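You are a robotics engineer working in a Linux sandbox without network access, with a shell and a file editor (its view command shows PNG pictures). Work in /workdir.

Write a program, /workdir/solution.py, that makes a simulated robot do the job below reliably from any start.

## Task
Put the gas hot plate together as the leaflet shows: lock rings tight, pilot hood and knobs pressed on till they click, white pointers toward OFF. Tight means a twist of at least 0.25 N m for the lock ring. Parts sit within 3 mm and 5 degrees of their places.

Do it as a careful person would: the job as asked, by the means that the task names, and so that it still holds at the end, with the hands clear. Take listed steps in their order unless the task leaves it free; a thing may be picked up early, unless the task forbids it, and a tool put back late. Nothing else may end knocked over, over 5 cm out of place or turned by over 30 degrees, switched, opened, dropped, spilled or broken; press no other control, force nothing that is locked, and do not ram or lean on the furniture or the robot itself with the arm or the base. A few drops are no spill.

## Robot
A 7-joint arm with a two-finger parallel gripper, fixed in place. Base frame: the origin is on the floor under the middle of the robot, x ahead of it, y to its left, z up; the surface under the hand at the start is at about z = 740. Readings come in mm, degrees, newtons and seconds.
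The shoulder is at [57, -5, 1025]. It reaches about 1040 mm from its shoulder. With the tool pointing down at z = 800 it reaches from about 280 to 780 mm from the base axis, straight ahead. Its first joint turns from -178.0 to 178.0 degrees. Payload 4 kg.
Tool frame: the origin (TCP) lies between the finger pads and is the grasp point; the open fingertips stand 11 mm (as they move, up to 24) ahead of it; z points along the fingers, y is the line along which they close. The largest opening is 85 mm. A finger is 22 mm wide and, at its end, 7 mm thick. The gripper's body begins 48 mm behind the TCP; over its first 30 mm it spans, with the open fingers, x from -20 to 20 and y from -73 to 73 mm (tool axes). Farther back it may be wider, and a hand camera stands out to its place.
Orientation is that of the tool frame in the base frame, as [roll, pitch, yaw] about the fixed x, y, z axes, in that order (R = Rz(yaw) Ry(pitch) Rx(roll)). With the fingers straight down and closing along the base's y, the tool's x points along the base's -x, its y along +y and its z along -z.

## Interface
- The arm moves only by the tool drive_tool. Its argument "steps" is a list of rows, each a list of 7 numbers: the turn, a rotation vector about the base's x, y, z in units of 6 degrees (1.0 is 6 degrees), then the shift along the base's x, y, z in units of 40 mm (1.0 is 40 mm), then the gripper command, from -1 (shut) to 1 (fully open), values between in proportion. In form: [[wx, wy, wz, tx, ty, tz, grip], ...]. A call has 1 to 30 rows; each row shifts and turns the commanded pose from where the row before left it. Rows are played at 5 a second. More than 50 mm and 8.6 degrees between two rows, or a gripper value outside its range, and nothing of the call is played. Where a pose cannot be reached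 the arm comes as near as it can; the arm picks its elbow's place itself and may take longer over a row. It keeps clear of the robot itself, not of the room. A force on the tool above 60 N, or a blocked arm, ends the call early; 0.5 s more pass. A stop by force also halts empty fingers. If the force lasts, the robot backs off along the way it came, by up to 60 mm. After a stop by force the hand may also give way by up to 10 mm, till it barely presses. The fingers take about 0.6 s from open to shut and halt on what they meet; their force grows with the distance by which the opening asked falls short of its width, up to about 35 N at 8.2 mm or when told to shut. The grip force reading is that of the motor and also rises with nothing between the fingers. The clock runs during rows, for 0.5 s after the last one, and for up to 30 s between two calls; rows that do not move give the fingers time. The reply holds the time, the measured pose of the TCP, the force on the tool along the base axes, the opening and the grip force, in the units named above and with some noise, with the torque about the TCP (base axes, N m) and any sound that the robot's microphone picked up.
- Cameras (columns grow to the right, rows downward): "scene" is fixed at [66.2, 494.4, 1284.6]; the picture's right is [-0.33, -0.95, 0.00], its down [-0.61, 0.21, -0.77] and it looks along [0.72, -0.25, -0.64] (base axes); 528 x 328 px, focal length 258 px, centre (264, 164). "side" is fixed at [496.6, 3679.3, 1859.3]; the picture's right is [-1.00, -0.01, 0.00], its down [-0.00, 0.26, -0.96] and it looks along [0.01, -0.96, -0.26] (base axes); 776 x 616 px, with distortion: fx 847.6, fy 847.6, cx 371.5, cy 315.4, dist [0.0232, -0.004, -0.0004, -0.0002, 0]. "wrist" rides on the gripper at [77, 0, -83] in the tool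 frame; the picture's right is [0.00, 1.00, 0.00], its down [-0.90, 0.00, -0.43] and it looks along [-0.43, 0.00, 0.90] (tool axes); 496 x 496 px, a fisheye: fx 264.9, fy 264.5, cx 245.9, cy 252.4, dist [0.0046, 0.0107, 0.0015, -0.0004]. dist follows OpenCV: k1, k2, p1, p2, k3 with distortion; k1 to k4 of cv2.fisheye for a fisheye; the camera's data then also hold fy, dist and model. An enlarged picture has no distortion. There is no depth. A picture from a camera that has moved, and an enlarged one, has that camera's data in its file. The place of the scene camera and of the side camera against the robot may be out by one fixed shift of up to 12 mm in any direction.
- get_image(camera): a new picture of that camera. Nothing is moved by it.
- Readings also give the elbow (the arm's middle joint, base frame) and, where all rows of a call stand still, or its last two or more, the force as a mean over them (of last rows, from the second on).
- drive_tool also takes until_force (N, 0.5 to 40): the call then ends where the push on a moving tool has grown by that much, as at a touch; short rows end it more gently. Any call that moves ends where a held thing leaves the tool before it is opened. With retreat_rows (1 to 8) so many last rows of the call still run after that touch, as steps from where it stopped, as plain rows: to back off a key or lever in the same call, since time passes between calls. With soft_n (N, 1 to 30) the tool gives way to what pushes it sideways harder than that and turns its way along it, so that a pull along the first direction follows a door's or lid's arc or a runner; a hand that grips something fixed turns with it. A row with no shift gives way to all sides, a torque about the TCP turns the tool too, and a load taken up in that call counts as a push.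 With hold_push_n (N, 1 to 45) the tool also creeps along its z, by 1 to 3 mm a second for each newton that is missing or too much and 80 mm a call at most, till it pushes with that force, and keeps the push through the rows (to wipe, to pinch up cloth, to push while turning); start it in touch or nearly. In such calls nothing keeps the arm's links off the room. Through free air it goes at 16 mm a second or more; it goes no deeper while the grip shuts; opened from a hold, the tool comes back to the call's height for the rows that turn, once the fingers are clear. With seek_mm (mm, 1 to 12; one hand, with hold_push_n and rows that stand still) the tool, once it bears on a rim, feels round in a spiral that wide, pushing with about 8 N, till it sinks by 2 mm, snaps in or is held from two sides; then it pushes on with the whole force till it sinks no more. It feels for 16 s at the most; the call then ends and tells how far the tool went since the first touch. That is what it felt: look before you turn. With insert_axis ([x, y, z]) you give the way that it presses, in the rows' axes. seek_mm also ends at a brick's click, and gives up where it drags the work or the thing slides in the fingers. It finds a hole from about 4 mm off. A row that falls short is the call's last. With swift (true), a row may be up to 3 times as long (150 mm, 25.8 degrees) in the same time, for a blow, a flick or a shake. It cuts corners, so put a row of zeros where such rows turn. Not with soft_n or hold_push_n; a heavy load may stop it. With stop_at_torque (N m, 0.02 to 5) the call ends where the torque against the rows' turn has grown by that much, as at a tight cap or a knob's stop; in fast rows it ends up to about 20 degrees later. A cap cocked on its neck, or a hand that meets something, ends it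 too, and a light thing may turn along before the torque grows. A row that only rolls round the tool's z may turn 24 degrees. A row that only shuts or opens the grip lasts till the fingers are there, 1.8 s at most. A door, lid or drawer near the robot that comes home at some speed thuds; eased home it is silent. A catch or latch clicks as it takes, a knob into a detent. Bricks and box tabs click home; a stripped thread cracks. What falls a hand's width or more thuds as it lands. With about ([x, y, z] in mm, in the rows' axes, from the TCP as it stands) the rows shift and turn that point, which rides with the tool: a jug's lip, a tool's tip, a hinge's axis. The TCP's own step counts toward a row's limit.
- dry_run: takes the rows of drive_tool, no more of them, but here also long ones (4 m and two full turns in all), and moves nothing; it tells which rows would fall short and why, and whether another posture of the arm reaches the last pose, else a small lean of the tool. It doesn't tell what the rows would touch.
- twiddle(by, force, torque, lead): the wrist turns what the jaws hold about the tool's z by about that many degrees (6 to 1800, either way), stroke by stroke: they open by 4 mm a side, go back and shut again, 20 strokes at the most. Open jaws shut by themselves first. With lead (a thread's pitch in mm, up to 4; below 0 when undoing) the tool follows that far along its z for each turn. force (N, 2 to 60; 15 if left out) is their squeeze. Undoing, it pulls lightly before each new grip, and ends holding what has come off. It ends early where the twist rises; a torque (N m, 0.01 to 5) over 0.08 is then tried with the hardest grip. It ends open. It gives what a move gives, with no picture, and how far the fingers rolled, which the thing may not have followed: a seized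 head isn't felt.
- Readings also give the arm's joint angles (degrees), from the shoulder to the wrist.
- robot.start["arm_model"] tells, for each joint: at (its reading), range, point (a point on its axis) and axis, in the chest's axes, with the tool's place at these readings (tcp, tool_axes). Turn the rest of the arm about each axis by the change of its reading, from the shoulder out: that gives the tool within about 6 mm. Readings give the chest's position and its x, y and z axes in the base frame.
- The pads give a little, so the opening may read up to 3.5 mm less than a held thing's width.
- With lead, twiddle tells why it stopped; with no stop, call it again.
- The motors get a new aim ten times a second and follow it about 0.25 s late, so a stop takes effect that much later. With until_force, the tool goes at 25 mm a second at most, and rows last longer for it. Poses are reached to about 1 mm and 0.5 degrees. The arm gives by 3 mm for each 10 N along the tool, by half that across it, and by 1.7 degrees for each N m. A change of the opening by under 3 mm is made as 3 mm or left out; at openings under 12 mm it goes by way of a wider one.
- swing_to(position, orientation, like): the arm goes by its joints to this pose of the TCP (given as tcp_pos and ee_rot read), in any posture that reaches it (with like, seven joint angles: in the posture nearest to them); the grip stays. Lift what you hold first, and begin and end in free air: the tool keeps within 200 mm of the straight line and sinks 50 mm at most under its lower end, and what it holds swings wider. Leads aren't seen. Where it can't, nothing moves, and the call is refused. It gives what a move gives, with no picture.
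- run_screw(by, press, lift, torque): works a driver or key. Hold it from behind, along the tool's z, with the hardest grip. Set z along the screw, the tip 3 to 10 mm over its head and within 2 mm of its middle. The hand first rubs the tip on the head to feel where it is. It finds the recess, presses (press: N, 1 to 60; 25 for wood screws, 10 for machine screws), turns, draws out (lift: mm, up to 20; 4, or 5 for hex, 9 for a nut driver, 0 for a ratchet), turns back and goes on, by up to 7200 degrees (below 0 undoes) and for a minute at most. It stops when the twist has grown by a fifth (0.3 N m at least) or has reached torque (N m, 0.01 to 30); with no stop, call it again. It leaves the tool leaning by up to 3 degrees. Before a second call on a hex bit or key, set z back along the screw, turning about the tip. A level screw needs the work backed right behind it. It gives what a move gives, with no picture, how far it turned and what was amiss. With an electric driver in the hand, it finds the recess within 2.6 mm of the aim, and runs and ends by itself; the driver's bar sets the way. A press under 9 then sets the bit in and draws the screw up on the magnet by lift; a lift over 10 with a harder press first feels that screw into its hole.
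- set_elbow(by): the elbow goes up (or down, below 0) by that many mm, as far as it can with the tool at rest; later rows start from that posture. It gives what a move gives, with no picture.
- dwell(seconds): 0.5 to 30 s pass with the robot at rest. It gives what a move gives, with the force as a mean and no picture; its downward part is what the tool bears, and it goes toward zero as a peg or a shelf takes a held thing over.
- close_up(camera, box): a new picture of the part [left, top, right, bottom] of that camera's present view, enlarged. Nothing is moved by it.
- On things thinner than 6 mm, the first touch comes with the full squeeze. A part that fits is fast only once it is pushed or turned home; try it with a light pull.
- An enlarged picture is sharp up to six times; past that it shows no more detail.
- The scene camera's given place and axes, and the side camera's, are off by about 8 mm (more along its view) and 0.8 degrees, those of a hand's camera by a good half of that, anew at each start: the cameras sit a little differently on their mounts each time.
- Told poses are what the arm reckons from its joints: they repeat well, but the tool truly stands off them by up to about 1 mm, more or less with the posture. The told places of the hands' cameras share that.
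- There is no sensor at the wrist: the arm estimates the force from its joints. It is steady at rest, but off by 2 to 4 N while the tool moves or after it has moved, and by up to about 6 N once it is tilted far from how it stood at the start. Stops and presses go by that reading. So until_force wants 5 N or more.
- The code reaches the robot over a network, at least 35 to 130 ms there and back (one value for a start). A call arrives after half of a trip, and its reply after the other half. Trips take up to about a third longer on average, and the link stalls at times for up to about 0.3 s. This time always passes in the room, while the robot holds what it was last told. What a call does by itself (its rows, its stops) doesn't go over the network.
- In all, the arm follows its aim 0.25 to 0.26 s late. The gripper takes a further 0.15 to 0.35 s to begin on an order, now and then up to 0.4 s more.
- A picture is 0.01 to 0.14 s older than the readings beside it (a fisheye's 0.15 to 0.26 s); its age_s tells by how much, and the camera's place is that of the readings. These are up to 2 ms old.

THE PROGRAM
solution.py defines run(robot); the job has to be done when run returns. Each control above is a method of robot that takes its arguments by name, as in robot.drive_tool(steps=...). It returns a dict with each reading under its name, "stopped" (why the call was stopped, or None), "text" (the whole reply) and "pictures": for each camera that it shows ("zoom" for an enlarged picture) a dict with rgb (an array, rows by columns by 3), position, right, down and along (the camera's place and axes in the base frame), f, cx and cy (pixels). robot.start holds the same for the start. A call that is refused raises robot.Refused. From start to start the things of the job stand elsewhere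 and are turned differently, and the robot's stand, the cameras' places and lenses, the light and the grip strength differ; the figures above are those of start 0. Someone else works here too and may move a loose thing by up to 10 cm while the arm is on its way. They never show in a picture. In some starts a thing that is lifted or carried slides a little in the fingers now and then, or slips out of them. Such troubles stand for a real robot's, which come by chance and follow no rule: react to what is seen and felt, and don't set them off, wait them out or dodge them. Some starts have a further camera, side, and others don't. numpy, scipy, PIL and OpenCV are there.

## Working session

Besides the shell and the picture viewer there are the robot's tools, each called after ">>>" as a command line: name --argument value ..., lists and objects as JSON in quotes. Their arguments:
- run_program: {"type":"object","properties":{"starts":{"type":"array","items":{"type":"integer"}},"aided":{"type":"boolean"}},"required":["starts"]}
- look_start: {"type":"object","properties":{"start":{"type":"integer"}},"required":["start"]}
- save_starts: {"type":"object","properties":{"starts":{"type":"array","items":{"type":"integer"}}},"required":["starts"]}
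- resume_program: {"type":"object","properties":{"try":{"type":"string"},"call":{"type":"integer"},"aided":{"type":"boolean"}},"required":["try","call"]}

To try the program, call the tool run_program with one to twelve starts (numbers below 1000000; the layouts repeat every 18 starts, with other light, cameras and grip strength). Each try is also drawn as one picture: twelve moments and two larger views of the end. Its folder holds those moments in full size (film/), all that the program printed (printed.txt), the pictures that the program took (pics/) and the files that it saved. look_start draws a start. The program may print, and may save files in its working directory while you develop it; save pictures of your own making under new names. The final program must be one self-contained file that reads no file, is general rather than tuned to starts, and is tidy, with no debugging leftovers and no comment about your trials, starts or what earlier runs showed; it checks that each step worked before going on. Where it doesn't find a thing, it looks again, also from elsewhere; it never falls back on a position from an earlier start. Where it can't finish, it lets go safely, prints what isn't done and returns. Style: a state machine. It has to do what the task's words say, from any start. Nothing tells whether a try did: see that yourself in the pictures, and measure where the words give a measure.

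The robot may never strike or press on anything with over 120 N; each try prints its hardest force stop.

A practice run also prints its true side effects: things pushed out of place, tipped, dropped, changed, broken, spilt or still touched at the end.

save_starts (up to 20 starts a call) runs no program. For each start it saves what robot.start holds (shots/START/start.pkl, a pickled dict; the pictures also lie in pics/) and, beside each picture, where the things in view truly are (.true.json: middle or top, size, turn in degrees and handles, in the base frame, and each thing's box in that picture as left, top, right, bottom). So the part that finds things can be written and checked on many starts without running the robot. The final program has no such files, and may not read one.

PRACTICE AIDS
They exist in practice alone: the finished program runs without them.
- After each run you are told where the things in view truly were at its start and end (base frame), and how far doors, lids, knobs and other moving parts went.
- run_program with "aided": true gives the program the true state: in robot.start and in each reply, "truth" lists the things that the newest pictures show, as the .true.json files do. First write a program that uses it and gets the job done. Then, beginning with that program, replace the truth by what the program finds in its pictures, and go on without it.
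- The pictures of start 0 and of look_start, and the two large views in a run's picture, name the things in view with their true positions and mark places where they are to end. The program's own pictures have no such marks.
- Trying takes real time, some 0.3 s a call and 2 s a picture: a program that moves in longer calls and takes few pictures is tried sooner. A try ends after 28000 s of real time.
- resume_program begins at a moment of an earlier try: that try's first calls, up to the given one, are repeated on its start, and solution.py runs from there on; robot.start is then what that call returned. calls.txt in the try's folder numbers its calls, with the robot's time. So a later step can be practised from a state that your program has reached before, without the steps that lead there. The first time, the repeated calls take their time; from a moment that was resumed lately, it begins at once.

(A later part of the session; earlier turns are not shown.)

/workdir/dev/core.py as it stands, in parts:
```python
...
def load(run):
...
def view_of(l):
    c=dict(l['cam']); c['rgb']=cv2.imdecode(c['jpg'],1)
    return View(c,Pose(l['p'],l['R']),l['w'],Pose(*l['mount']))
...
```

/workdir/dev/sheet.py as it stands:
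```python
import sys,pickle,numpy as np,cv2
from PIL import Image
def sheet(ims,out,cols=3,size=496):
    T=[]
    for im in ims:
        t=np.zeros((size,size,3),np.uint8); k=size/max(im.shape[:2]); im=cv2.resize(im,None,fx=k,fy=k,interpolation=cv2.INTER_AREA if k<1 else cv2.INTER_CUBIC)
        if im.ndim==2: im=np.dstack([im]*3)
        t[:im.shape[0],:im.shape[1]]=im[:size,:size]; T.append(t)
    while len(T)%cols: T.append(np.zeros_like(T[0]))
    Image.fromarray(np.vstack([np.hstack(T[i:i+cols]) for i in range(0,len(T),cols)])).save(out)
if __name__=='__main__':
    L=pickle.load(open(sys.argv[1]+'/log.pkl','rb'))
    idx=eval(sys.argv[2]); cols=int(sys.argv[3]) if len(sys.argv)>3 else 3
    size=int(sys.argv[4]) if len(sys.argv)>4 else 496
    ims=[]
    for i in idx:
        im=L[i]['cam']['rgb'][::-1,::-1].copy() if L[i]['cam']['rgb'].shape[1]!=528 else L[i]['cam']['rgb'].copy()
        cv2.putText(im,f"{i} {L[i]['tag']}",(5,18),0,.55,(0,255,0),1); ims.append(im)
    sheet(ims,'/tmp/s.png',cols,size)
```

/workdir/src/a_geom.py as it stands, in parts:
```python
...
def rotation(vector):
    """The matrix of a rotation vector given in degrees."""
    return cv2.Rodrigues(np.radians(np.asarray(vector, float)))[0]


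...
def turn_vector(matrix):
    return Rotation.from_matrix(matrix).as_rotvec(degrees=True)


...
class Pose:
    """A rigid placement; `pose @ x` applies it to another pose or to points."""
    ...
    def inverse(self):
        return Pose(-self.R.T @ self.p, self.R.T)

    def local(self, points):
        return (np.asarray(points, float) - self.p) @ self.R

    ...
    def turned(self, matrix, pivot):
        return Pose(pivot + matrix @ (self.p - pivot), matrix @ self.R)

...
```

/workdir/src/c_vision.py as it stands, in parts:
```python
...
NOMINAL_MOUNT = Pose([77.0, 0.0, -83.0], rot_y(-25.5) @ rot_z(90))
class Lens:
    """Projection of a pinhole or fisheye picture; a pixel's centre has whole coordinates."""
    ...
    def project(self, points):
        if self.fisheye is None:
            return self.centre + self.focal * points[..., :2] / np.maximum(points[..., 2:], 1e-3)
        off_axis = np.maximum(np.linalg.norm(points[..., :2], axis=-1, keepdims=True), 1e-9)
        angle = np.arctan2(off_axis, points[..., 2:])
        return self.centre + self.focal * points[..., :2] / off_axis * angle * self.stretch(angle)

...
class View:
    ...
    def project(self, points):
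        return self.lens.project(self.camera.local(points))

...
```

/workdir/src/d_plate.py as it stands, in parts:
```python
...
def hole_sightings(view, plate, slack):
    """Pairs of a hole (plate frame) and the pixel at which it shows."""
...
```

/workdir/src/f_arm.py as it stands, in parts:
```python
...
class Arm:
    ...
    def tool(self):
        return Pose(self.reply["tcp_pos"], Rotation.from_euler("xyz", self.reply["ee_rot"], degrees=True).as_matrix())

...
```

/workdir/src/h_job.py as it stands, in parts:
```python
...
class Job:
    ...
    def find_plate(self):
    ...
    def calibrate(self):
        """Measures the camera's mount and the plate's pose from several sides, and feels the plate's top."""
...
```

>>> run_program --starts '[114,115,100,103,105,110,112,117]' --aided true

```text
start 114: the program ran to its end; ended at 86 s after 59 calls; force stops 0; side effects: none; picture: runs/030_start114/film.png
truly, at the start (base frame, mm): gas hot plate middle [733.0, -35.0, 786.0], turned -85.0 degrees; drip bowl middle [563.0, 239.0, 748.0], turned -93.0 degrees; large burner head middle [542.0, -227.0, 752.0], turned -90.0 degrees; large burner cap middle [533.0, 63.0, 747.0], turned 134.0 degrees; pan grate middle [841.0, 272.0, 771.0], turned 22.0 degrees; drip bowl middle [552.0, -366.0, 748.0], turned -94.0 degrees; small burner head middle [515.0, 370.0, 752.0], turned 35.0 degrees; small burner cap middle [490.0, -105.0, 747.0], turned -74.0 degrees; pan grate middle [766.0, -365.0, 771.0], turned -89.0 degrees; lock ring middle [566.0, 469.0, 746.0], turned 60.0 degrees; gas knob middle [667.0, 312.0, 753.0], turned 101.0 degrees; lock ring middle [711.0, -497.0, 746.0], turned -13.0 degrees; gas knob middle [552.0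, -507.0, 753.0], turned -108.0 degrees; pilot hood middle [484.0, -38.0, 749.0], turned -3.0 degrees
truly, at the end (base frame, mm): gas hot plate middle [733.0, -35.0, 786.0], turned -85.0 degrees; drip bowl middle [563.0, 239.0, 748.0], turned -93.0 degrees; large burner head middle [542.0, -227.0, 752.0], turned -90.0 degrees; large burner cap middle [533.0, 63.0, 747.0], turned 134.0 degrees; pan grate middle [841.0, 272.0, 771.0], turned 22.0 degrees; drip bowl middle [552.0, -366.0, 748.0], turned -94.0 degrees; small burner head middle [515.0, 370.0, 752.0], turned 35.0 degrees; small burner cap middle [490.0, -105.0, 747.0], turned -74.0 degrees; pan grate middle [766.0, -365.0, 771.0], turned -89.0 degrees; lock ring middle [566.0, 469.0, 746.0], turned 60.0 degrees; gas knob middle [667.0, 312.0, 753.0], turned 101.0 degrees; lock ring middle [711.0, -497.0, 746.0], turned -13.0 degrees; gas knob middle [552.0, -507.0, 753.0], turned -108.0 degrees; pilot hood middle [484.0, -38.0, 749.0], turned -3.0 degrees; leaflet middle [985.0, -78.0, 873.0], turned -90.0 degrees
Not done: pilot hood, drip bowl, drip bowl, lock ring, lock ring, large burner head, small burner head, large burner cap, small burner cap, pan grate, pan grate, gas knob, gas knob

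start 115: the program ran to its end; ended at 88 s after 59 calls; force stops 0; side effects: none; picture: runs/030_start115/film.png
truly, at the start (base frame, mm): gas hot plate middle [627.0, 59.0, 786.0], turned -91.0 degrees; drip bowl middle [462.0, 335.0, 748.0], turned -89.0 degrees; large burner head middle [399.0, -100.0, 752.0], turned -61.0 degrees; large burner cap middle [382.0, 146.0, 747.0], turned -104.0 degrees; pan grate middle [687.0, 424.0, 771.0], turned -68.0 degrees; drip bowl middle [481.0, -242.0, 748.0], turned -11.0 degrees; small burner head middle [404.0, 224.0, 752.0], turned -79.0 degrees; small burner cap middle [437.0, 2.0, 747.0], turned -93.0 degrees; pan grate middle [647.0, -225.0, 771.0], turned -92.0 degrees; lock ring middle [402.0, 445.0, 746.0], turned -157.0 degrees; gas knob middle [394.0, 540.0, 753.0], turned -77.0 degrees; lock ring middle [413.0, -379.0, 746.0], turned 60.0 degrees; gas knob middle [757.0, -345.0, 753.0], turned -95.0 degrees; pilot hood middle [427.0, 77.0, 749.0], turned 125.0 degrees; leaflet middle [908.0, 97.0, 873.0], turned -88.0 degrees
truly, at the end (base frame, mm): gas hot plate middle [627.0, 59.0, 786.0], turned -91.0 degrees; drip bowl middle [462.0, 335.0, 748.0], turned -89.0 degrees; large burner head middle [399.0, -100.0, 752.0], turned -61.0 degrees; large burner cap middle [382.0, 146.0, 747.0], turned -104.0 degrees; pan grate middle [687.0, 424.0, 771.0], turned -68.0 degrees; drip bowl middle [481.0, -242.0, 748.0], turned -11.0 degrees; small burner head middle [404.0, 224.0, 752.0], turned -79.0 degrees; small burner cap middle [437.0, 2.0, 747.0], turned -93.0 degrees; pan grate middle [647.0, -225.0, 771.0], turned -92.0 degrees; lock ring middle [402.0, 445.0, 746.0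], turned -157.0 degrees; gas knob middle [394.0, 540.0, 753.0], turned -77.0 degrees; lock ring middle [413.0, -379.0, 746.0], turned 60.0 degrees; gas knob middle [757.0, -345.0, 753.0], turned -95.0 degrees; pilot hood middle [427.0, 77.0, 749.0], turned 125.0 degrees; leaflet middle [908.0, 97.0, 873.0], turned -88.0 degrees
Not done: pilot hood, drip bowl, drip bowl, lock ring, lock ring, large burner head, small burner head, large burner cap, small burner cap, pan grate, pan grate, gas knob, gas knob

start 100: the program ran to its end; ended at 98 s after 65 calls; force stops 0; side effects: none; picture: runs/030_start100/film.png
truly, at the start (base frame, mm): gas hot plate middle [488.0, -438.0, 786.0], turned -140.0 degrees; drip bowl middle [607.0, -80.0, 748.0], turned -139.0 degrees; large burner head middle [235.0, -412.0, 752.0], turned -135.0 degrees; large burner cap middle [407.0, -238.0, 747.0], turned -145.0 degrees; pan grate middle [730.0, -240.0, 771.0], turned 20.0 degrees; drip bowl middle [201.0, -556.0, 748.0], turned -112.0 degrees; small burner head middle [502.0, -168.0, 752.0], turned -119.0 degrees; small burner cap middle [287.0, -357.0, 747.0], turned 15.0 degrees; pan grate middle [295.0, -716.0, 771.0], turned -40.0 degrees; lock ring middle [915.0, -176.0, 746.0], turned 58.0 degrees; gas knob middle [731.0, -8.0, 753.0], turned -150.0 degrees; lock ring middle [17.0, -690.0, 746.0], turned -94.0 degrees; gas knob middle [116.0, -720.0, 753.0], turned -61.0 degrees; pilot hood middle [332.0, -291.0, 749.0], turned -13.0 degrees
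truly, at the end (base frame, mm): gas hot plate middle [488.0, -438.0, 786.0], turned -140.0 degrees; drip bowl middle [607.0, -80.0, 748.0], turned -139.0 degrees; large burner head middle [235.0, -412.0, 752.0], turned -135.0 degrees; large burner cap middle [407.0, -238.0, 747.0], turned -145.0 degrees; pan grate middle [730.0, -240.0, 771.0], turned 20.0 degrees; drip bowl middle [201.0, -556.0, 748.0], turned -112.0 degrees; small burner head middle [502.0, -168.0, 752.0], turned -119.0 degrees; small burner cap middle [287.0, -357.0, 747.0], turned 15.0 degrees; pan grate middle [295.0, -716.0, 771.0], turned -40.0 degrees; lock ring middle [915.0, -176.0, 746.0], turned 58.0 degrees; gas knob middle [731.0, -8.0, 753.0], turned -150.0 degrees; lock ring middle [17.0, -690.0, 746.0], turned -94.0 degrees; gas knob middle [116.0, -720.0, 753.0], turned -61.0 degrees; pilot hood middle [332.0, -291.0, 749.0], turned -13.0 degrees; leaflet middle [757.0, -548.0, 873.0], turned -140.0 degrees
Not done: pilot hood, drip bowl, drip bowl, lock ring, lock ring, large burner head, small burner head, large burner cap, small burner cap, pan grate, pan grate, gas knob, gas knob

start 103: the program ran to its end; ended at 86 s after 59 calls; force stops 0; side effects: none; picture: runs/030_start103/film.png
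truly, at the start (base frame, mm): gas hot plate middle [614.0, 311.0, 786.0], turned -51.0 degrees; drip bowl middle [295.0, 411.0, 748.0], turned -52.0 degrees; large burner head middle [541.0, 60.0, 752.0], turned -21.0 degrees; large burner cap middle [423.0, 197.0, 747.0], turned 103.0 degrees; pan grate middle [422.0, 607.0, 771.0], turned 124.0 degrees; drip bowl middle [746.0, 55.0, 748.0], turned -41.0 degrees; small burner head middle [361.0, 289.0, 752.0], turned -93.0 degrees; small burner cap middle [500.0, 141.0, 747.0], turned -16.0 degrees; pan grate middle [901.0, 173.0, 771.0], turned 122.0 degrees; lock ring middle [271.0, 644.0, 746.0], turned 132.0 degrees; gas knob middle [236.0, 523.0, 753.0], turned -167.0 degrees; lock ring middle [991.0, -40.0, 746.0], turned 83.0 degrees; gas knob middle [654.0, -41.0, 753.0], turned -106.0 degrees; pilot hood middle [277.0, 287.0, 749.0], turned -115.0 degrees
truly, at the end (base frame, mm): gas hot plate middle [614.0, 311.0, 786.0], turned -51.0 degrees; drip bowl middle [295.0, 411.0, 748.0], turned -52.0 degrees; large burner head middle [541.0, 60.0, 752.0], turned -21.0 degrees; large burner cap middle [423.0, 197.0, 747.0], turned 103.0 degrees; pan grate middle [422.0, 607.0, 771.0], turned 124.0 degrees; drip bowl middle [746.0, 55.0, 748.0], turned -41.0 degrees; small burner head middle [361.0, 289.0, 752.0], turned -93.0 degrees; small burner cap middle [500.0, 141.0, 747.0], turned -16.0 degrees; pan grate middle [901.0, 173.0, 771.0], turned 122.0 degrees; lock ring middle [271.0, 644.0, 746.0], turned 132.0 degrees; gas knob middle [236.0, 523.0, 753.0], turned -167.0 degrees; lock ring middle [991.0, -40.0, 746.0], turned 83.0 degrees; gas knob middle [654.0, -41.0, 753.0], turned -106.0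 degrees; leaflet middle [794.0, 558.0, 873.0], turned -43.0 degrees
Not done: pilot hood, drip bowl, drip bowl, lock ring, lock ring, large burner head, small burner head, large burner cap, small burner cap, pan grate, pan grate, gas knob, gas knob

start 105: the program ran to its end; ended at 88 s after 59 calls; force stops 0; side effects: none; picture: runs/030_start105/film.png
truly, at the start (base frame, mm): gas hot plate middle [595.0, 26.0, 786.0], turned 91.0 degrees; drip bowl middle [432.0, 316.0, 748.0], turned -93.0 degrees; large burner head middle [393.0, -165.0, 752.0], turned -176.0 degrees; large burner cap middle [416.0, -3.0, 747.0], turned -90.0 degrees; pan grate middle [750.0, 360.0, 771.0], turned 161.0 degrees; drip bowl middle [450.0, -307.0, 748.0], turned -11.0 degrees; small burner head middle [422.0, 142.0, 752.0], turned 33.0 degrees; small burner cap middle [402.0, -84.0, 747.0], turned 94.0 degrees; pan grate middle [685.0, -285.0, 771.0], turned 96.0 degrees; lock ring middle [564.0, 333.0, 746.0], turned 11.0 degrees; gas knob middle [572.0, 471.0, 753.0], turned -64.0 degrees; lock ring middle [440.0, -430.0, 746.0], turned 33.0 degrees; gas knob middle [526.0, -480.0, 753.0], turned 9.0 degrees; pilot hood middle [363.0, -8.0, 749.0], turned 6.0 degrees
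truly, at the end (base frame, mm): gas hot plate middle [595.0, 26.0, 786.0], turned 91.0 degrees; drip bowl middle [432.0, 316.0, 748.0], turned -93.0 degrees; large burner head middle [393.0, -165.0, 752.0], turned -176.0 degrees; large burner cap middle [416.0, -3.0, 747.0], turned -90.0 degrees; pan grate middle [750.0, 360.0, 771.0], turned 161.0 degrees; drip bowl middle [450.0, -307.0, 748.0], turned -11.0 degrees; small burner head middle [422.0, 142.0, 752.0], turned 33.0 degrees; small burner cap middle [402.0, -84.0, 747.0], turned 94.0 degrees; pan grate middle [685.0, -285.0, 771.0], turned 96.0 degrees; lock ring middle [564.0, 333.0, 746.0], turned 11.0 degrees; gas knob middle [572.0, 471.0, 753.0], turned -64.0 degrees; lock ring middle [440.0, -430.0, 746.0], turned 33.0 degrees; gas knob middle [526.0, -480.0, 753.0], turned 9.0 degrees; pilot hood middle [363.0, -8.0, 749.0], turned 6.0 degrees; leaflet middle [917.0, -46.0, 873.0], turned -88.0 degrees
Not done: pilot hood, drip bowl, drip bowl, lock ring, lock ring, large burner head, small burner head, large burner cap, small burner cap, pan grate, pan grate, gas knob, gas knob

start 110: the program ran to its end; ended at 86 s after 59 calls; force stops 0; side effects: none; picture: runs/030_start110/film.png
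truly, at the start (base frame, mm): gas hot plate middle [720.0, -11.0, 786.0], turned -93.0 degrees; drip bowl middle [523.0, 297.0, 748.0], turned -84.0 degrees; large burner head middle [490.0, -99.0, 752.0], turned -18.0 degrees; large burner cap middle [478.0, 46.0, 747.0], turned -149.0 degrees; pan grate middle [761.0, 294.0, 771.0], turned 27.0 degrees; drip bowl middle [507.0, -325.0, 748.0], turned -92.0 degrees; small burner head middle [522.0, 183.0, 752.0], turned 91.0 degrees; small burner cap middle [630.0, -250.0, 747.0], turned -120.0 degrees; pan grate middle [802.0, -321.0, 771.0], turned 2.0 degrees; lock ring middle [604.0, 429.0, 746.0], turned 61.0 degrees; lock ring middle [556.0, -488.0, 746.0], turned 171.0 degrees; gas knob middle [498.0, -179.0, 753.0], turned -61.0 degrees; pilot hood middle [559.0, 58.0, 749.0], turned -115.0 degrees
truly, at the end (base frame, mm): gas hot plate middle [720.0, -11.0, 786.0], turned -93.0 degrees; drip bowl middle [523.0, 297.0, 748.0], turned -84.0 degrees; large burner head middle [490.0, -99.0, 752.0], turned -18.0 degrees; large burner cap middle [478.0, 46.0, 747.0], turned -149.0 degrees; pan grate middle [761.0, 294.0, 771.0], turned 27.0 degrees; drip bowl middle [507.0, -325.0, 748.0], turned -92.0 degrees; small burner head middle [522.0, 183.0, 752.0], turned 91.0 degrees; small burner cap middle [630.0, -250.0, 747.0], turned -120.0 degrees; pan grate middle [802.0, -321.0, 771.0], turned 2.0 degrees; lock ring middle [604.0, 429.0, 746.0], turned 61.0 degrees; gas knob middle [820.0, 439.0, 753.0], turned 121.0 degrees; lock ring middle [556.0, -488.0, 746.0], turned 171.0 degrees; gas knob middle [498.0, -179.0, 753.0], turned -61.0 degrees; leaflet middle [1007.0, -103.0, 873.0], turned -91.0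 degrees
Not done: pilot hood, drip bowl, drip bowl, lock ring, lock ring, large burner head, small burner head, large burner cap, small burner cap, pan grate, pan grate, gas knob, gas knob

start 112: the program ran to its end; ended at 85 s after 59 calls; force stops 0; side effects: none; picture: runs/030_start112/film.png
truly, at the start (base frame, mm): gas hot plate middle [741.0, -15.0, 786.0], turned 86.0 degrees; drip bowl middle [519.0, 281.0, 748.0], turned -85.0 degrees; large burner head middle [538.0, -116.0, 752.0], turned -64.0 degrees; large burner cap middle [497.0, 91.0, 747.0], turned -8.0 degrees; pan grate middle [766.0, 365.0, 771.0], turned -53.0 degrees; drip bowl middle [541.0, -286.0, 748.0], turned -89.0 degrees; small burner head middle [482.0, 163.0, 752.0], turned -83.0 degrees; small burner cap middle [514.0, -30.0, 747.0], turned -22.0 degrees; pan grate middle [755.0, -394.0, 771.0], turned 56.0 degrees; lock ring middle [614.0, 399.0, 746.0], turned -162.0 degrees; gas knob middle [495.0, 433.0, 753.0], turned 87.0 degrees; lock ring middle [546.0, -483.0, 746.0], turned 19.0 degrees; gas knob middle [536.0, -411.0, 753.0], turned 166.0 degrees; pilot hood middle [474.0, -193.0, 749.0], turned 52.0 degrees
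truly, at the end (base frame, mm): gas hot plate middle [741.0, -15.0, 786.0], turned 86.0 degrees; drip bowl middle [519.0, 281.0, 748.0], turned -85.0 degrees; large burner head middle [538.0, -116.0, 752.0], turned -64.0 degrees; large burner cap middle [497.0, 91.0, 747.0], turned -8.0 degrees; pan grate middle [766.0, 365.0, 771.0], turned -53.0 degrees; drip bowl middle [541.0, -286.0, 748.0], turned -89.0 degrees; small burner head middle [482.0, 163.0, 752.0], turned -83.0 degrees; small burner cap middle [514.0, -30.0, 747.0], turned -22.0 degrees; pan grate middle [755.0, -394.0, 771.0], turned 56.0 degrees; lock ring middle [614.0, 399.0, 746.0], turned -162.0 degrees; gas knob middle [495.0, 433.0, 753.0], turned 87.0 degrees; lock ring middle [546.0, -483.0, 746.0], turned 19.0 degrees; gas knob middle [536.0, -411.0, 753.0], turned 166.0 degrees; pilot hood middle [474.0, -193.0, 749.0], turned 52.0 degrees; leaflet middle [1009.0, 30.0, 873.0], turned -89.0 degrees
Not done: pilot hood, drip bowl, drip bowl, lock ring, lock ring, large burner head, small burner head, large burner cap, small burner cap, pan grate, pan grate, gas knob, gas knob

start 117: the program ran to its end; ended at 90 s after 59 calls; force stops 0; side effects: none; picture: runs/030_start117/film.png
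truly, at the start (base frame, mm): gas hot plate middle [715.0, 115.0, 786.0], turned -96.0 degrees; drip bowl middle [651.0, 457.0, 748.0], turned -84.0 degrees; large burner head middle [490.0, -323.0, 752.0], turned 132.0 degrees; large burner cap middle [505.0, 158.0, 747.0], turned 41.0 degrees; pan grate middle [863.0, 490.0, 771.0], turned 82.0 degrees; drip bowl middle [539.0, -156.0, 748.0], turned -89.0 degrees; small burner head middle [500.0, 282.0, 752.0], turned -146.0 degrees; small burner cap middle [509.0, 28.0, 747.0], turned 95.0 degrees; pan grate middle [794.0, -265.0, 771.0], turned -176.0 degrees; lock ring middle [542.0, 510.0, 746.0], turned 81.0 degrees; gas knob middle [552.0, 609.0, 753.0], turned -5.0 degrees; lock ring middle [671.0, -397.0, 746.0], turned -170.0 degrees; gas knob middle [632.0, -310.0, 753.0], turned -104.0 degrees; pilot hood middle [713.0, -111.0, 749.0], turned -2.0 degrees
truly, at the end (base frame, mm): gas hot plate middle [715.0, 115.0, 786.0], turned -96.0 degrees; drip bowl middle [651.0, 457.0, 748.0], turned -84.0 degrees; large burner head middle [490.0, -323.0, 752.0], turned 132.0 degrees; large burner cap middle [505.0, 158.0, 747.0], turned 41.0 degrees; pan grate middle [863.0, 490.0, 771.0], turned 82.0 degrees; drip bowl middle [539.0, -156.0, 748.0], turned -89.0 degrees; small burner head middle [500.0, 282.0, 752.0], turned -146.0 degrees; small burner cap middle [509.0, 28.0, 747.0], turned 95.0 degrees; pan grate middle [794.0, -265.0, 771.0], turned -176.0 degrees; lock ring middle [542.0, 510.0, 746.0], turned 81.0 degrees; gas knob middle [552.0, 609.0, 753.0], turned -5.0 degrees; lock ring middle [671.0, -397.0, 746.0], turned -170.0 degrees; gas knob middle [632.0, -310.0, 753.0], turned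 -104.0 degrees; leaflet middle [990.0, 63.0, 873.0], turned -91.0 degrees
Not done: pilot hood, drip bowl, drip bowl, lock ring, lock ring, large burner head, small burner head, large burner cap, small burner cap, pan grate, pan grate, gas knob, gas knob
```

```bash
cd /workdir/dev; cat > tcal2.py <<'E'
import sys,re; sys.path.insert(0,'/workdir/dev')
from core import *
D={}
for d in sorted(glob.glob('/workdir/runs/030_*')):
    L=load(d); C=[l for l in L if l['tag'].startswith('calibrate')]; F=[l for l in L if l['tag'].startswith('find_plate')]
    felt=float(re.search(r'FELT (\S+)',open(d+'/out.txt').read())[1])
    views=[view_of(l) for l in C+F[-1:]]; rough=find_plate(view_of(F[-1]),810)
    m,p=calibrate(views,rough,NOMINAL_MOUNT,.05)
    t=[t for l in C for t in l['truth'] if t['name']=='gas hot plate'][0]
    S=[hole_sightings(v,p,5) for v in views]
    print(d[-3:],'felt %.1f'%felt,'free',p.p,'yaw %.2f'%p.yaw,'true',t['yaw'],t['centre'],m.p-NOMINAL_MOUNT.p,turn_vector(m.R@NOMINAL_MOUNT.R.T),[len(s) for s in S])
    R=[np.array([v.project(p@h)-px for h,px in s]).reshape(-1,2) for v,s in zip(views,S)]
    print('    mean',np.array([np.linalg.norm(r.mean(0)) for r in R]),'\n    sd',np.array([r.std(0).mean() for r in R]))
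    D[d[-3:]]=dict(felt=felt,m=(m.p,m.R),p=(p.p,p.R),true=t,views=[dict(tool=(v.tool.p,v.tool.R),cam={k:x for k,x in l['cam'].items() if k!='jpg'},holes=np.array([h for h,_ in s]),px=np.array([x for _,x in s])) for v,s,l in zip(views,S,C+F[-1:])])
pickle.dump(D,open('/tmp/cal.pkl','wb'))
E
python3 tcal2.py 2>&1 | cut -c1-230
```

```text
100 felt 810.7 free [ 499.86 -451.13  810.59] yaw -139.89 true -140.0 [488.0, -438.0, 786.0] [-1.17 -0.65  1.93] [0.2  0.52 0.07] [6, 5, 7, 5, 7, 8, 8, 6, 6, 7, 5, 6, 6, 6, 7, 6, 6, 8]
    mean [0.38 0.07 0.13 0.25 0.05 0.17 0.21 0.16 0.27 0.17 0.33 0.31 0.24 0.22 0.09 0.29 0.24 0.23] 
    sd [0.11 0.07 0.13 0.09 0.1  0.13 0.1  0.19 0.07 0.17 0.09 0.19 0.16 0.08 0.12 0.08 0.15 0.07]
103 felt 810.0 free [628.28 322.88 809.73] yaw 129.23 true -51.0 [614.0, 311.0, 786.0] [ 3.79  1.33 -6.22] [ 0.26  0.08 -0.59] [7, 5, 8, 6, 8, 8, 7, 7, 5, 7, 6, 8, 6, 6, 7, 6, 6, 8]
    mean [0.08 0.1  0.26 0.2  0.13 0.09 0.1  0.09 0.02 0.18 0.1  0.27 0.21 0.09 0.21 0.13 0.21 0.08] 
    sd [0.09 0.07 0.09 0.04 0.1  0.11 0.13 0.06 0.07 0.08 0.1  0.14 0.11 0.06 0.09 0.06 0.09 0.07]
105 felt 810.2 free [577.64  25.74 810.01] yaw 91.06 true 91.0 [595.0, 26.0, 786.0] [-3.11  0.81  4.  ] [0.35 0.22 0.4 ] [6, 5, 7, 5, 5, 8, 7, 6, 6, 7, 5, 6, 6, 6, 8, 6, 6, 7]
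    mean [0.22 0.12 0.11 0.3  0.05 0.2  0.14 0.18 0.12 0.13 0.17 0.4  0.06 0.38 0.24 0.14 0.09 0.23] 
    sd [0.12 0.08 0.08 0.07 0.1  0.12 0.11 0.09 0.09 0.14 0.04 0.15 0.09 0.09 0.12 0.06 0.11 0.06]
110 felt 810.2 free [737.75 -12.6  809.81] yaw 86.73 true -93.0 [720.0, -11.0, 786.0] [1.61 0.89 4.25] [-0.29 -0.09 -0.28] [6, 5, 7, 6, 7, 8, 8, 7, 6, 7, 5, 6, 6, 6, 8, 6, 6, 8]
    mean [0.08 0.12 0.06 0.12 0.22 0.09 0.19 0.13 0.19 0.14 0.11 0.34 0.17 0.25 0.37 0.09 0.13 0.14] 
    sd [0.07 0.09 0.11 0.05 0.08 0.11 0.13 0.11 0.05 0.11 0.09 0.12 0.1  0.11 0.09 0.06 0.07 0.06]
112 felt 809.8 free [722.61 -14.52 809.26] yaw 85.75 true 86.0 [741.0, -15.0, 786.0] [ 6.48  2.67 -3.94] [ 0.36  0.18 -0.04] [7, 5, 7, 6, 7, 8, 8, 7, 6, 8, 5, 7, 6, 6, 8, 6, 6, 8]
    mean [0.19 0.13 0.16 0.19 0.12 0.18 0.02 0.24 0.13 0.12 0.24 0.18 0.09 0.12 0.35 0.2  0.36 0.12] 
    sd [0.09 0.07 0.07 0.08 0.14 0.12 0.07 0.06 0.08 0.14 0.07 0.07 0.07 0.09 0.07 0.09 0.13 0.1 ]
114 felt 809.0 free [751.29 -34.36 808.16] yaw 94.52 true -85.0 [733.0, -35.0, 786.0] [ 2.8   3.64 -4.25] [ 0.49 -0.01 -0.08] [7, 5, 8, 6, 8, 8, 8, 7, 5, 7, 5, 7, 6, 6, 7, 6, 5, 8]
    mean [0.11 0.58 0.25 0.39 0.36 0.56 1.78 0.26 0.26 0.56 0.11 0.22 0.23 0.88 1.32 0.26 0.35 0.36] 
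    sd [0.62 0.42 0.23 0.14 0.42 0.28 0.54 0.3  0.11 0.3  0.35 0.6  0.45 0.28 0.54 0.46 0.61 0.07]
115 felt 809.9 free [644.69  58.64 809.42] yaw 88.58 true -91.0 [627.0, 59.0, 786.0] [-2.    1.24 -1.27] [-0.03 -0.4  -0.65] [7, 6, 7, 5, 6, 8, 7, 6, 6, 7, 5, 6, 6, 6, 7, 6, 6, 8]
    mean [0.18 0.05 0.11 0.25 0.41 0.19 1.13 0.19 0.36 0.14 0.37 0.1  0.14 0.35 1.02 0.18 0.26 0.13] 
    sd [0.18 0.12 0.08 0.07 0.14 0.2  0.1  0.14 0.1  0.13 0.13 0.24 0.19 0.17 0.17 0.09 0.14 0.12]
117 felt 809.5 free [732.45 112.5  808.71] yaw 83.47 true -96.0 [715.0, 115.0, 786.0] [-1.43 -0.03  5.43] [-0.07  0.14  0.26] [8, 6, 7, 5, 6, 7, 7, 6, 6, 8, 5, 6, 5, 6, 7, 5, 6, 8]
    mean [0.21 0.35 0.17 0.08 0.23 0.22 0.06 0.17 0.03 0.19 0.14 0.45 0.18 0.16 0.32 0.1  0.11 0.15] 
    sd [0.18 0.07 0.09 0.04 0.14 0.14 0.1  0.12 0.07 0.11 0.1  0.1  0.07 0.09 0.16 0.07 0.08 0.07]
```

```bash
cd /workdir/dev; cat > tcal3.py <<'E'
import sys,re; sys.path.insert(0,'/workdir/dev')
from core import *
D=pickle.load(open('/tmp/cal.pkl','rb'))
def solve(d,idx,extra):
    V=[d['views'][i] for i in idx]; m0,p0=Pose(*d['m']),Pose(*d['p'])
    lens=[Lens(v['cam']) for v in V]
    def res(x):
        m=Pose(m0.p+x[:3],rotation(x[3:6])@m0.R); e=np.zeros(8); e[extra]=x[10:]
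        p=Pose(p0.p+x[6:9],rotation([e[0],e[1],x[9]])@p0.R)
        out=[]
        for v,l in zip(V,lens):
            px=l.project((Pose(*v['tool'])@m).local(p@(v['holes']*[1+e[5]/100,1+e[6]/100,1])))
            out.append(((px-l.centre)*(1+e[2]/100)+l.centre+e[3:5]-v['px']).ravel())
        return np.concatenate(out)
    r=least_squares(res,np.zeros(10+len(extra)))
    return r.x,np.sqrt(np.mean(r.fun**2)),np.abs(r.fun).max()
for k,d in D.items():
    print(k,d['views'][0]['cam']['f'],d['views'][0]['cam']['dist'], {a:b for a,b in d['true'].items() if a in('tilt','foot_top_z')})
    for name,e in ('none',[]),('tilt',[0,1]),('focal',[2]),('centre',[3,4]):
        x,rms,mx=solve(d,range(18),e); print('   %-7s rms %.2f max %.2f'%(name,rms,mx),x)
E
python3 tcal3.py 2>&1 | cut -c1-200
```

```text
100 264.9 [ 0.    0.01  0.   -0.  ] {'tilt': 0, 'foot_top_z': [740.0, 832.0]}
   none    rms 0.20 max 0.63 [ 0.   -0.   -0.02 -0.   -0.    0.   -0.01  0.    0.02  0.  ]
   tilt    rms 0.20 max 0.61 [-0.05  0.05 -0.04  0.01  0.01  0.   -0.03  0.01  0.01  0.   -0.02 -0.07]
   focal   rms 0.20 max 0.61 [ 0.2  -0.06 -0.49 -0.01  0.01 -0.   -0.01  0.   -0.02  0.    0.2 ]
   centre  rms 0.20 max 0.51 [-0.14  0.06 -0.1  -0.1  -0.14 -0.03 -0.   -0.    0.02 -0.    0.52  0.76]
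103 264.9 [ 0.    0.01  0.   -0.  ] {'tilt': 0, 'foot_top_z': [740.0, 832.0]}
   none    rms 0.15 max 0.46 [-0.    0.01 -0.    0.    0.    0.   -0.   -0.   -0.    0.  ]
   tilt    rms 0.15 max 0.47 [-0.   -0.03 -0.   -0.01  0.   -0.   -0.    0.   -0.01  0.   -0.03 -0.01]
   focal   rms 0.15 max 0.47 [ 0.08 -0.   -0.23 -0.    0.01 -0.   -0.   -0.   -0.02  0.    0.09]
   centre  rms 0.15 max 0.43 [-0.09  0.03 -0.04 -0.03 -0.08 -0.01  0.   -0.   -0.01  0.    0.15  0.46]
105 264.9 [ 0.    0.01  0.   -0.  ] {'tilt': 0, 'foot_top_z': [740.0, 832.0]}
   none    rms 0.18 max 0.56 [-0.02 -0.01 -0.01 -0.    0.   -0.   -0.    0.    0.01  0.  ]
   tilt    rms 0.18 max 0.56 [-0.04  0.01 -0.02  0.    0.01  0.   -0.01 -0.    0.01  0.    0.02 -0.02]
   focal   rms 0.18 max 0.57 [ 0.05  0.   -0.16  0.    0.   -0.   -0.01  0.   -0.    0.    0.07]
   centre  rms 0.18 max 0.56 [-0.13  0.08 -0.07 -0.08 -0.09 -0.03 -0.    0.    0.01  0.    0.48  0.55]
110 264.9 [ 0.    0.01  0.   -0.  ] {'tilt': 0, 'foot_top_z': [740.0, 832.0]}
   none    rms 0.16 max 0.56 [ 0.01  0.    0.02  0.   -0.    0.   -0.    0.   -0.02  0.  ]
   tilt    rms 0.16 max 0.56 [ 0.02  0.    0.02  0.   -0.    0.    0.   -0.   -0.02  0.    0.    0.01]
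   focal   rms 0.16 max 0.56 [ 0.15 -0.   -0.38  0.    0.01  0.   -0.01  0.   -0.06  0.    0.17]
   centre  rms 0.16 max 0.55 [ 0.01  0.08  0.02 -0.09  0.   -0.03 -0.    0.   -0.02 -0.    0.49 -0.01]
112 264.9 [ 0.    0.01  0.   -0.  ] {'tilt': 0, 'foot_top_z': [740.0, 832.0]}
   none    rms 0.17 max 0.62 [ 0.   -0.    0.01  0.   -0.   -0.    0.    0.   -0.    0.  ]
   tilt    rms 0.16 max 0.58 [ 0.03 -0.07  0.02 -0.01 -0.01 -0.01  0.02  0.02 -0.    0.   -0.04  0.04]
   focal   rms 0.17 max 0.62 [-0.01 -0.    0.05  0.   -0.   -0.    0.01  0.    0.    0.   -0.02]
   centre  rms 0.17 max 0.64 [-0.03 -0.05 -0.02  0.05 -0.04  0.02  0.01  0.   -0.    0.   -0.3   0.2 ]
114 264.9 [ 0.    0.01  0.   -0.  ] {'tilt': 0, 'foot_top_z': [740.0, 832.0]}
   none    rms 0.63 max 2.08 [ 0.03 -0.18  0.16 -0.06 -0.02 -0.02  0.02  0.06 -0.07  0.03]
   tilt    rms 0.60 max 1.99 [-0.02 -0.64  0.15 -0.16 -0.   -0.05  0.01  0.16 -0.08  0.02 -0.32 -0.03]
   focal   rms 0.62 max 2.08 [ 0.22 -0.21 -0.43 -0.06  0.   -0.03  0.01  0.06 -0.11  0.03  0.24]
   centre  rms 0.62 max 2.05 [-0.21  0.11  0.04 -0.41 -0.23 -0.15  0.03  0.06 -0.08  0.02  1.98  1.24]
115 264.9 [ 0.    0.01  0.   -0.  ] {'tilt': 0, 'foot_top_z': [740.0, 832.0]}
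   none    rms 0.34 max 1.15 [ 0.   -0.07 -0.04 -0.    0.    0.01  0.   -0.05  0.01 -0.01]
   tilt    rms 0.34 max 1.14 [ 0.06 -0.06 -0.02 -0.   -0.01  0.01  0.02 -0.04  0.02 -0.01  0.    0.08]
   focal   rms 0.34 max 1.15 [ 0.03 -0.06 -0.1  -0.    0.    0.01  0.   -0.05  0.01 -0.01  0.03]
   centre  rms 0.34 max 1.16 [-0.09 -0.17 -0.08  0.12 -0.08  0.05  0.01 -0.05  0.   -0.   -0.68  0.44]
117 264.9 [ 0.    0.01  0.   -0.  ] {'tilt': 0, 'foot_top_z': [740.0, 832.0]}
   none    rms 0.19 max 0.67 [ 0.01  0.02  0.02  0.   -0.   -0.    0.01 -0.   -0.01 -0.  ]
   tilt    rms 0.19 max 0.65 [ 0.04  0.    0.03  0.   -0.01 -0.    0.02  0.   -0.   -0.   -0.02  0.05]
   focal   rms 0.19 max 0.66 [-0.01  0.01  0.09  0.   -0.01 -0.    0.01 -0.   -0.   -0.   -0.03]
   centre  rms 0.19 max 0.62 [-0.15  0.01 -0.08  0.03 -0.16  0.    0.01 -0.   -0.01  0.   -0.12  0.9 ]
```

```bash
cd /workdir/dev; cat > tcal4.py <<'E'
import sys,re; sys.path.insert(0,'/workdir/dev')
from core import *
D=pickle.load(open('/tmp/cal.pkl','rb'))
for k in sys.argv[1:]:
    d=D[k]; m0,p0=Pose(*d['m']),Pose(*d['p'])
    q=[l.split(' q ')[1].strip() for l in open(glob.glob(f'/workdir/runs/030_start{k}')[0]+'/trace.txt') if ' dwell' in l]
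    q=q[-17:]+q[-18:-17]
    print(k)
    for v,j in zip(d['views'],q):
        l=Lens(v['cam']); t=Pose(*v['tool'])
        def res(x): return (l.project((Pose(t.p+x[:3],rotation(x[3:])@t.R)@m0).local(p0@v['holes']))-v['px']).ravel()
        r=least_squares(res,np.zeros(6)); c=v['cam']; cam=Pose(c['position'],np.array([c['right'],c['down'],c['along']]).T); mm=t.inverse()@cam
        print('  ',r.x,'rms %.2f'%np.sqrt(np.mean(r.fun**2)),j,mm.p,turn_vector(mm.R@NOMINAL_MOUNT.R.T))
E
python3 tcal4.py 114 115 | cut -c1-200
```

```text
114
   [-1.01 -2.32  0.12  0.85 -0.36  0.06] rms 0.07 [-7.7, 63.5, -21.1, 23.2, 18.8, 94.7, 116.6] [ 77.48  -0.59 -84.06] [-0.01 -0.02  0.03]
   [-0.93 -2.68  0.3   0.87 -0.27  0.08] rms 0.03 [1.4, 63.3, -20.5, 23.6, 18.2, 94.4, 107.6] [ 76.89  -0.89 -84.1 ] [-0.01  0.03  0.03]
   [-0.82 -0.62 -0.11  0.3  -0.32 -0.04] rms 0.06 [-9.4, 40.2, -11.3, 68.5, 9.1, 57.2, 54.9] [ 76.78  -0.56 -83.95] [ 0.   -0.05  0.03]
   [-0.54 -0.43 -0.13  0.28 -0.21 -0.02] rms 0.05 [2.6, 41.4, -9.6, 66.2, 11.0, 58.7, 43.6] [ 76.93  -0.35 -84.44] [0.   0.02 0.03]
   [ 0.16 -1.19  0.12  0.4   0.1   0.1 ] rms 0.06 [7.4, 60.7, 1.6, 24.4, -1.5, 94.8, -9.5] [ 76.14  -0.06 -84.27] [0.02 0.04 0.02]
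   [ 0.39 -0.56 -0.01  0.33 -0.01  0.01] rms 0.08 [-2.6, 57.1, 1.2, 37.4, -1.1, 85.5, 0.6] [ 76.4    0.25 -84.1 ] [-0.    0.03  0.07]
   [ 0.26 -1.03 -0.44 -0.07  0.02 -0.37] rms 0.03 [-3.3, 28.5, -0.4, 114.1, -0.2, -2.5, 0.3] [ 77.19   0.09 -84.19] [-0.04 -0.01  0.02]
   [-0.31 -1.04  0.34  0.2  -0.15  0.06] rms 0.07 [-13.0, 60.6, 0.1, 24.8, -0.1, 94.5, 10.1] [ 76.09   0.07 -84.23] [-0.06 -0.    0.03]
   [ 0.57 -0.43  0.1   0.22  0.21  0.06] rms 0.03 [-8.3, 40.9, 9.6, 66.5, -10.8, 59.0, -43.6] [ 76.69   0.42 -84.2 ] [-0.03  0.02 -0.01]
   [ 0.76 -0.26 -0.29  0.28  0.27  0.06] rms 0.08 [3.7, 39.5, 11.2, 69.2, -8.8, 57.2, -54.9] [ 76.84   0.28 -83.76] [-0.04 -0.01  0.02]
   [ 0.81 -1.99 -0.4   0.82  0.27  0.17] rms 0.03 [-6.6, 62.3, 22.0, 24.3, -19.4, 94.9, -107.2] [ 77.11   0.54 -84.3 ] [ 0.05  0.09 -0.  ]
   [ 0.93 -1.95 -0.08  0.79  0.35  0.14] rms 0.07 [2.4, 62.2, 21.8, 24.7, -19.3, 94.7, -116.2] [ 77.1    0.75 -84.2 ] [ 0.03  0.05 -0.  ]
   [ 0.85 -2.23  0.08  0.85  0.41  0.15] rms 0.04 [11.4, 62.1, 21.7, 24.9, -19.1, 94.4, -125.1] [ 77.07   0.41 -84.54] [ 0.01  0.07 -0.02]
   [ 0.46 -0.22 -0.33  0.26  0.39  0.04] rms 0.05 [15.0, 41.2, 12.4, 66.0, -6.7, 58.8, -66.7] [ 76.9    0.48 -84.25] [-0.04 -0.01  0.01]
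   [-0.03 -0.71 -0.26 -0.02 -0.08 -0.32] rms 0.04 [-5.6, 33.4, -4.2, 99.8, 8.6, 16.9, -7.9] [ 76.7   -0.16 -84.42] [-0.1   0.03  0.04]
   [-0.81 -0.74  0.95  0.3  -0.3  -0.02] rms 0.03 [-27.6, 43.9, -27.1, 65.3, 19.3, 59.8, 59.4] [ 76.51  -0.34 -84.65] [ 0.01  0.03 -0.02]
   [-1.25 -2.41  0.36  0.83 -0.27  0.05] rms 0.05 [-18.6, 64.3, -32.4, 23.6, 28.8, 95.2, 123.4] [ 77.4   -0.68 -84.07] [ 0.05 -0.02  0.02]
   [-0.44  0.15 -0.34  0.06 -0.16  0.01] rms 0.05 [-1.6, 16.8, -1.8, 91.5, 0.4, 56.7, -0.5] [ 76.55   0.09 -84.36] [-0.06  0.02  0.04]
115
   [-0.15  0.56 -0.35 -0.18 -0.12 -0.02] rms 0.05 [-7.2, 47.9, -27.0, 58.9, 20.1, 77.5, 109.4] [ 77.4    0.67 -84.07] [-0.13  0.1   0.02]
   [-0.42  0.39 -0.03 -0.16 -0.17 -0.03] rms 0.06 [3.8, 48.9, -26.5, 56.6, 20.0, 78.7, 99.5] [ 77.6    0.56 -84.27] [-0.08  0.1   0.02]
   [ 0.27 -0.06 -0.06 -0.01  0.12  0.02] rms 0.06 [-5.0, 28.5, -14.5, 90.3, 9.5, 47.5, 53.4] [ 77.78   0.09 -84.05] [0.06 0.09 0.01]
   [ 0.02  0.06  0.12  0.01 -0.08  0.02] rms 0.05 [9.5, 29.6, -12.9, 88.1, 12.9, 49.2, 38.7] [ 77.52  -0.05 -84.31] [-0.06  0.17  0.04]
   [-0.14 -0.41  0.13  0.   -0.05 -0.04] rms 0.06 [17.8, 43.1, 0.7, 60.7, -0.5, 76.2, -11.2] [ 77.18  -0.67 -84.3 ] [0.08 0.08 0.  ]
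   [-0.11  0.02 -0.29 -0.05 -0.07 -0.06] rms 0.09 [6.1, 41.4, 0.7, 69.4, -0.5, 69.1, 0.5] [ 76.87  -0.6  -84.2 ] [0.07 0.09 0.03]
   [-0.09  0.73 -0.02  0.12 -0.03  0.08] rms 0.05 [5.3, 20.1, -0.4, 131.2, -0.3, -11.4, 0.4] [ 77.84  -0.97 -83.86] [0.06 0.05 0.08]
   [-0.48  0.    0.23 -0.08 -0.15 -0.08] rms 0.05 [-5.6, 42.8, 0.7, 61.2, -0.4, 75.6, 12.1] [ 76.85  -0.66 -84.5 ] [ 0.12  0.1  -0.  ]
   [-0.49  0.24 -0.23 -0.12 -0.07  0.02] rms 0.05 [1.6, 28.7, 12.7, 88.9, -13.1, 49.1, -37.8] [ 76.77  -0.98 -84.06] [ 0.05 -0.06  0.03]
   [-0.85  0.21 -0.26 -0.03 -0.27  0.03] rms 0.05 [16.0, 27.5, 14.1, 91.2, -9.4, 47.4, -52.7] [ 76.48  -0.77 -84.01] [ 0.12 -0.04  0.03]
   [-0.73  0.26 -0.06 -0.23 -0.29 -0.01] rms 0.04 [8.9, 47.4, 28.2, 58.4, -20.6, 78.5, -98.6] [ 76.3    0.23 -83.83] [ 0.04 -0.1  -0.03]
   [-0.89  0.65  0.17 -0.3  -0.33 -0.02] rms 0.05 [19.7, 46.3, 28.1, 60.6, -20.2, 77.6, -108.7] [ 76.     0.03 -84.64] [ 0.   -0.07 -0.02]
   [-0.5   0.32  0.21 -0.17 -0.17  0.02] rms 0.06 [29.1, 48.3, 27.9, 56.5, -20.6, 79.5, -119.6] [ 76.08   0.21 -84.23] [-0.01 -0.06 -0.06]
   [-0.64  0.37  0.11 -0.05 -0.27  0.05] rms 0.07 [30.4, 29.2, 16.3, 88.4, -6.5, 48.6, -67.7] [ 76.39  -0.85 -84.23] [ 0.13 -0.02  0.  ]
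   [-0.45  0.5   0.06  0.15 -0.12  0.06] rms 0.07 [3.8, 24.0, -2.5, 118.0, 7.5, 7.8, -7.1] [ 78.02  -0.89 -84.13] [0.1  0.05 0.07]
   [ 0.14  0.32  0.08 -0.12 -0.01 -0.01] rms 0.07 [-27.1, 32.5, -29.9, 87.2, 17.2, 50.0, 59.3] [ 77.7   -0.03 -84.02] [-0.02  0.16  0.05]
   [ 0.31  0.22 -0.18 -0.16  0.08 -0.01] rms 0.06 [-20.9, 52.0, -38.7, 54.9, 29.8, 81.4, 115.4] [ 77.38   0.69 -84.17] [-0.05  0.11 -0.02]
   [-1.01 -0.36 -0.06  0.03 -0.24  0.  ] rms 0.07 [-0.9, 16.9, -1.3, 91.4, 0.9, 56.9, -0.7] [ 77.24  -0.65 -84.17] [ 0.14  0.05 -0.01]
```

```bash
cd /workdir/dev; cat > tcal5.py <<'E'
import sys,re; sys.path.insert(0,'/workdir/dev')
from core import *
D=pickle.load(open('/tmp/cal.pkl','rb')); st=pickle.load(open('/workdir/shots/0/start.pkl','rb')); M=st['arm_model']
chest=Pose(st['chest position'],np.array(st['chest axes']).T)
def axes(q):
    T=chest; out=[]
    for a,p,ax,qi in zip(M['at'],M['point'],M['axis'],q):
        out.append((T@np.array(p),T.R@np.array(ax)))
        T=T@Pose().turned(rotation(np.array(ax)*(qi-a)),np.array(p))
    return out,T@Pose(M['tcp'],np.array(M['tool_axes']).T)
def getq(k):
    q=[eval(l.split(' q ')[1].strip()) for l in open(glob.glob(f'/workdir/runs/030_start{k}')[0]+'/trace.txt') if ' dwell' in l]
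    return q[-17:]+q[-18:-17]
def corrected(t,A,dq):
    for (p,ax),e in zip(A[::-1],dq[::-1]): t=t.turned(rotation(ax*e),p)
    return t
if __name__=='__main__':
  for k,d in D.items():
    m0,p0=Pose(*d['m']),Pose(*d['p']); V=d['views']; Q=getq(k); A=[axes(q)[0] for q in Q]; lens=[Lens(v['cam']) for v in V]
    def res(x):
        m=Pose(m0.p+x[:3],rotation(x[3:6])@m0.R); p=Pose(p0.p+x[6:9],rotation([0,0,x[9]])@p0.R)
        out=[(l.project((corrected(Pose(*v['tool']),a,np.r_[0,x[10:],0])@m).local(p@v['holes']))-v['px']).ravel() for v,l,a in zip(V,lens,A)]
        return np.concatenate(out+[x[10:]*0.3])
    r=least_squares(res,np.zeros(15)); x=r.x
    e=np.array([corrected(Pose(*v['tool']),a,np.r_[0,x[10:],0]).p-v['tool'][0] for v,a in zip(V,A)])
    print(k,'rms %.2f'%np.sqrt(np.mean(r.fun**2)),'dmount',x[:6],'dplate',x[6:10],'dq2..6',x[10:],'tcp',e[5],e[6], 'fk',np.abs([axes(q)[1].p-v['tool'][0] for q,v in zip(Q,V)]).max().round(1))
E
python3 tcal5.py | cut -c1-240
```

```text
100 rms 0.18 dmount [-0.08  0.14  0.02  0.03  0.03  0.03] dplate [-0.79 -0.4  -0.14 -0.08] dq2..6 [ 0.    0.08  0.01 -0.01  0.02] tcp [-0.63 -0.34 -0.05] [-0.68 -0.39 -0.2 ] fk 0.8
103 rms 0.14 dmount [-0.02 -0.01 -0.05 -0.    0.01 -0.  ] dplate [-0.08  0.09  0.37  0.01] dq2..6 [-0.03 -0.01  0.    0.    0.02] tcp [-0.09  0.06  0.35] [-0.09  0.09  0.24] fk 0.9
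105 rms 0.16 dmount [-0.08 -0.03 -0.32 -0.01  0.04  0.  ] dplate [-0.35 -0.28  0.16 -0.03] dq2..6 [ 0.03  0.03 -0.04 -0.    0.09] tcp [-0.17 -0.21 -0.05] [-0.02 -0.2  -0.28] fk 0.7
110 rms 0.16 dmount [-0.03 -0.01  0.12 -0.    0.01 -0.  ] dplate [-0.06  0.    0.21 -0.  ] dq2..6 [-0.04  0.01  0.02 -0.01  0.01] tcp [-0.09  0.    0.34] [-0.12 -0.05  0.24] fk 0.8
112 rms 0.15 dmount [ 0.06 -0.05 -0.21 -0.01 -0.01 -0.01] dplate [0.17 0.32 0.32 0.04] dq2..6 [ 0.01 -0.04 -0.03  0.02  0.01] tcp [0.14 0.25 0.1 ] [0.22 0.39 0.12] fk 1.2
114 rms 0.17 dmount [ 0.05 -1.86 -0.91 -0.36  0.02 -0.36] dplate [0.26 6.01 1.85 0.46] dq2..6 [-0.02 -0.35 -0.13 -0.33  0.14] tcp [0.25 4.55 1.02] [0.69 3.42 0.66] fk 0.8
115 rms 0.16 dmount [ 0.02  0.48  0.03  0.08 -0.02  0.15] dplate [ 0.67 -1.7  -0.08 -0.15] dq2..6 [ 0.02  0.08 -0.02  0.14 -0.05] tcp [ 0.53 -1.4  -0.12] [ 0.41 -0.56  0.11] fk 0.9
117 rms 0.18 dmount [ 0.07  0.07 -0.17  0.01 -0.02  0.01] dplate [ 0.26 -0.12  0.15 -0.01] dq2..6 [ 0.02 -0.   -0.03  0.02 -0.01] tcp [ 0.22 -0.09 -0.05] [0.25 0.05 0.05] fk 1.0
```

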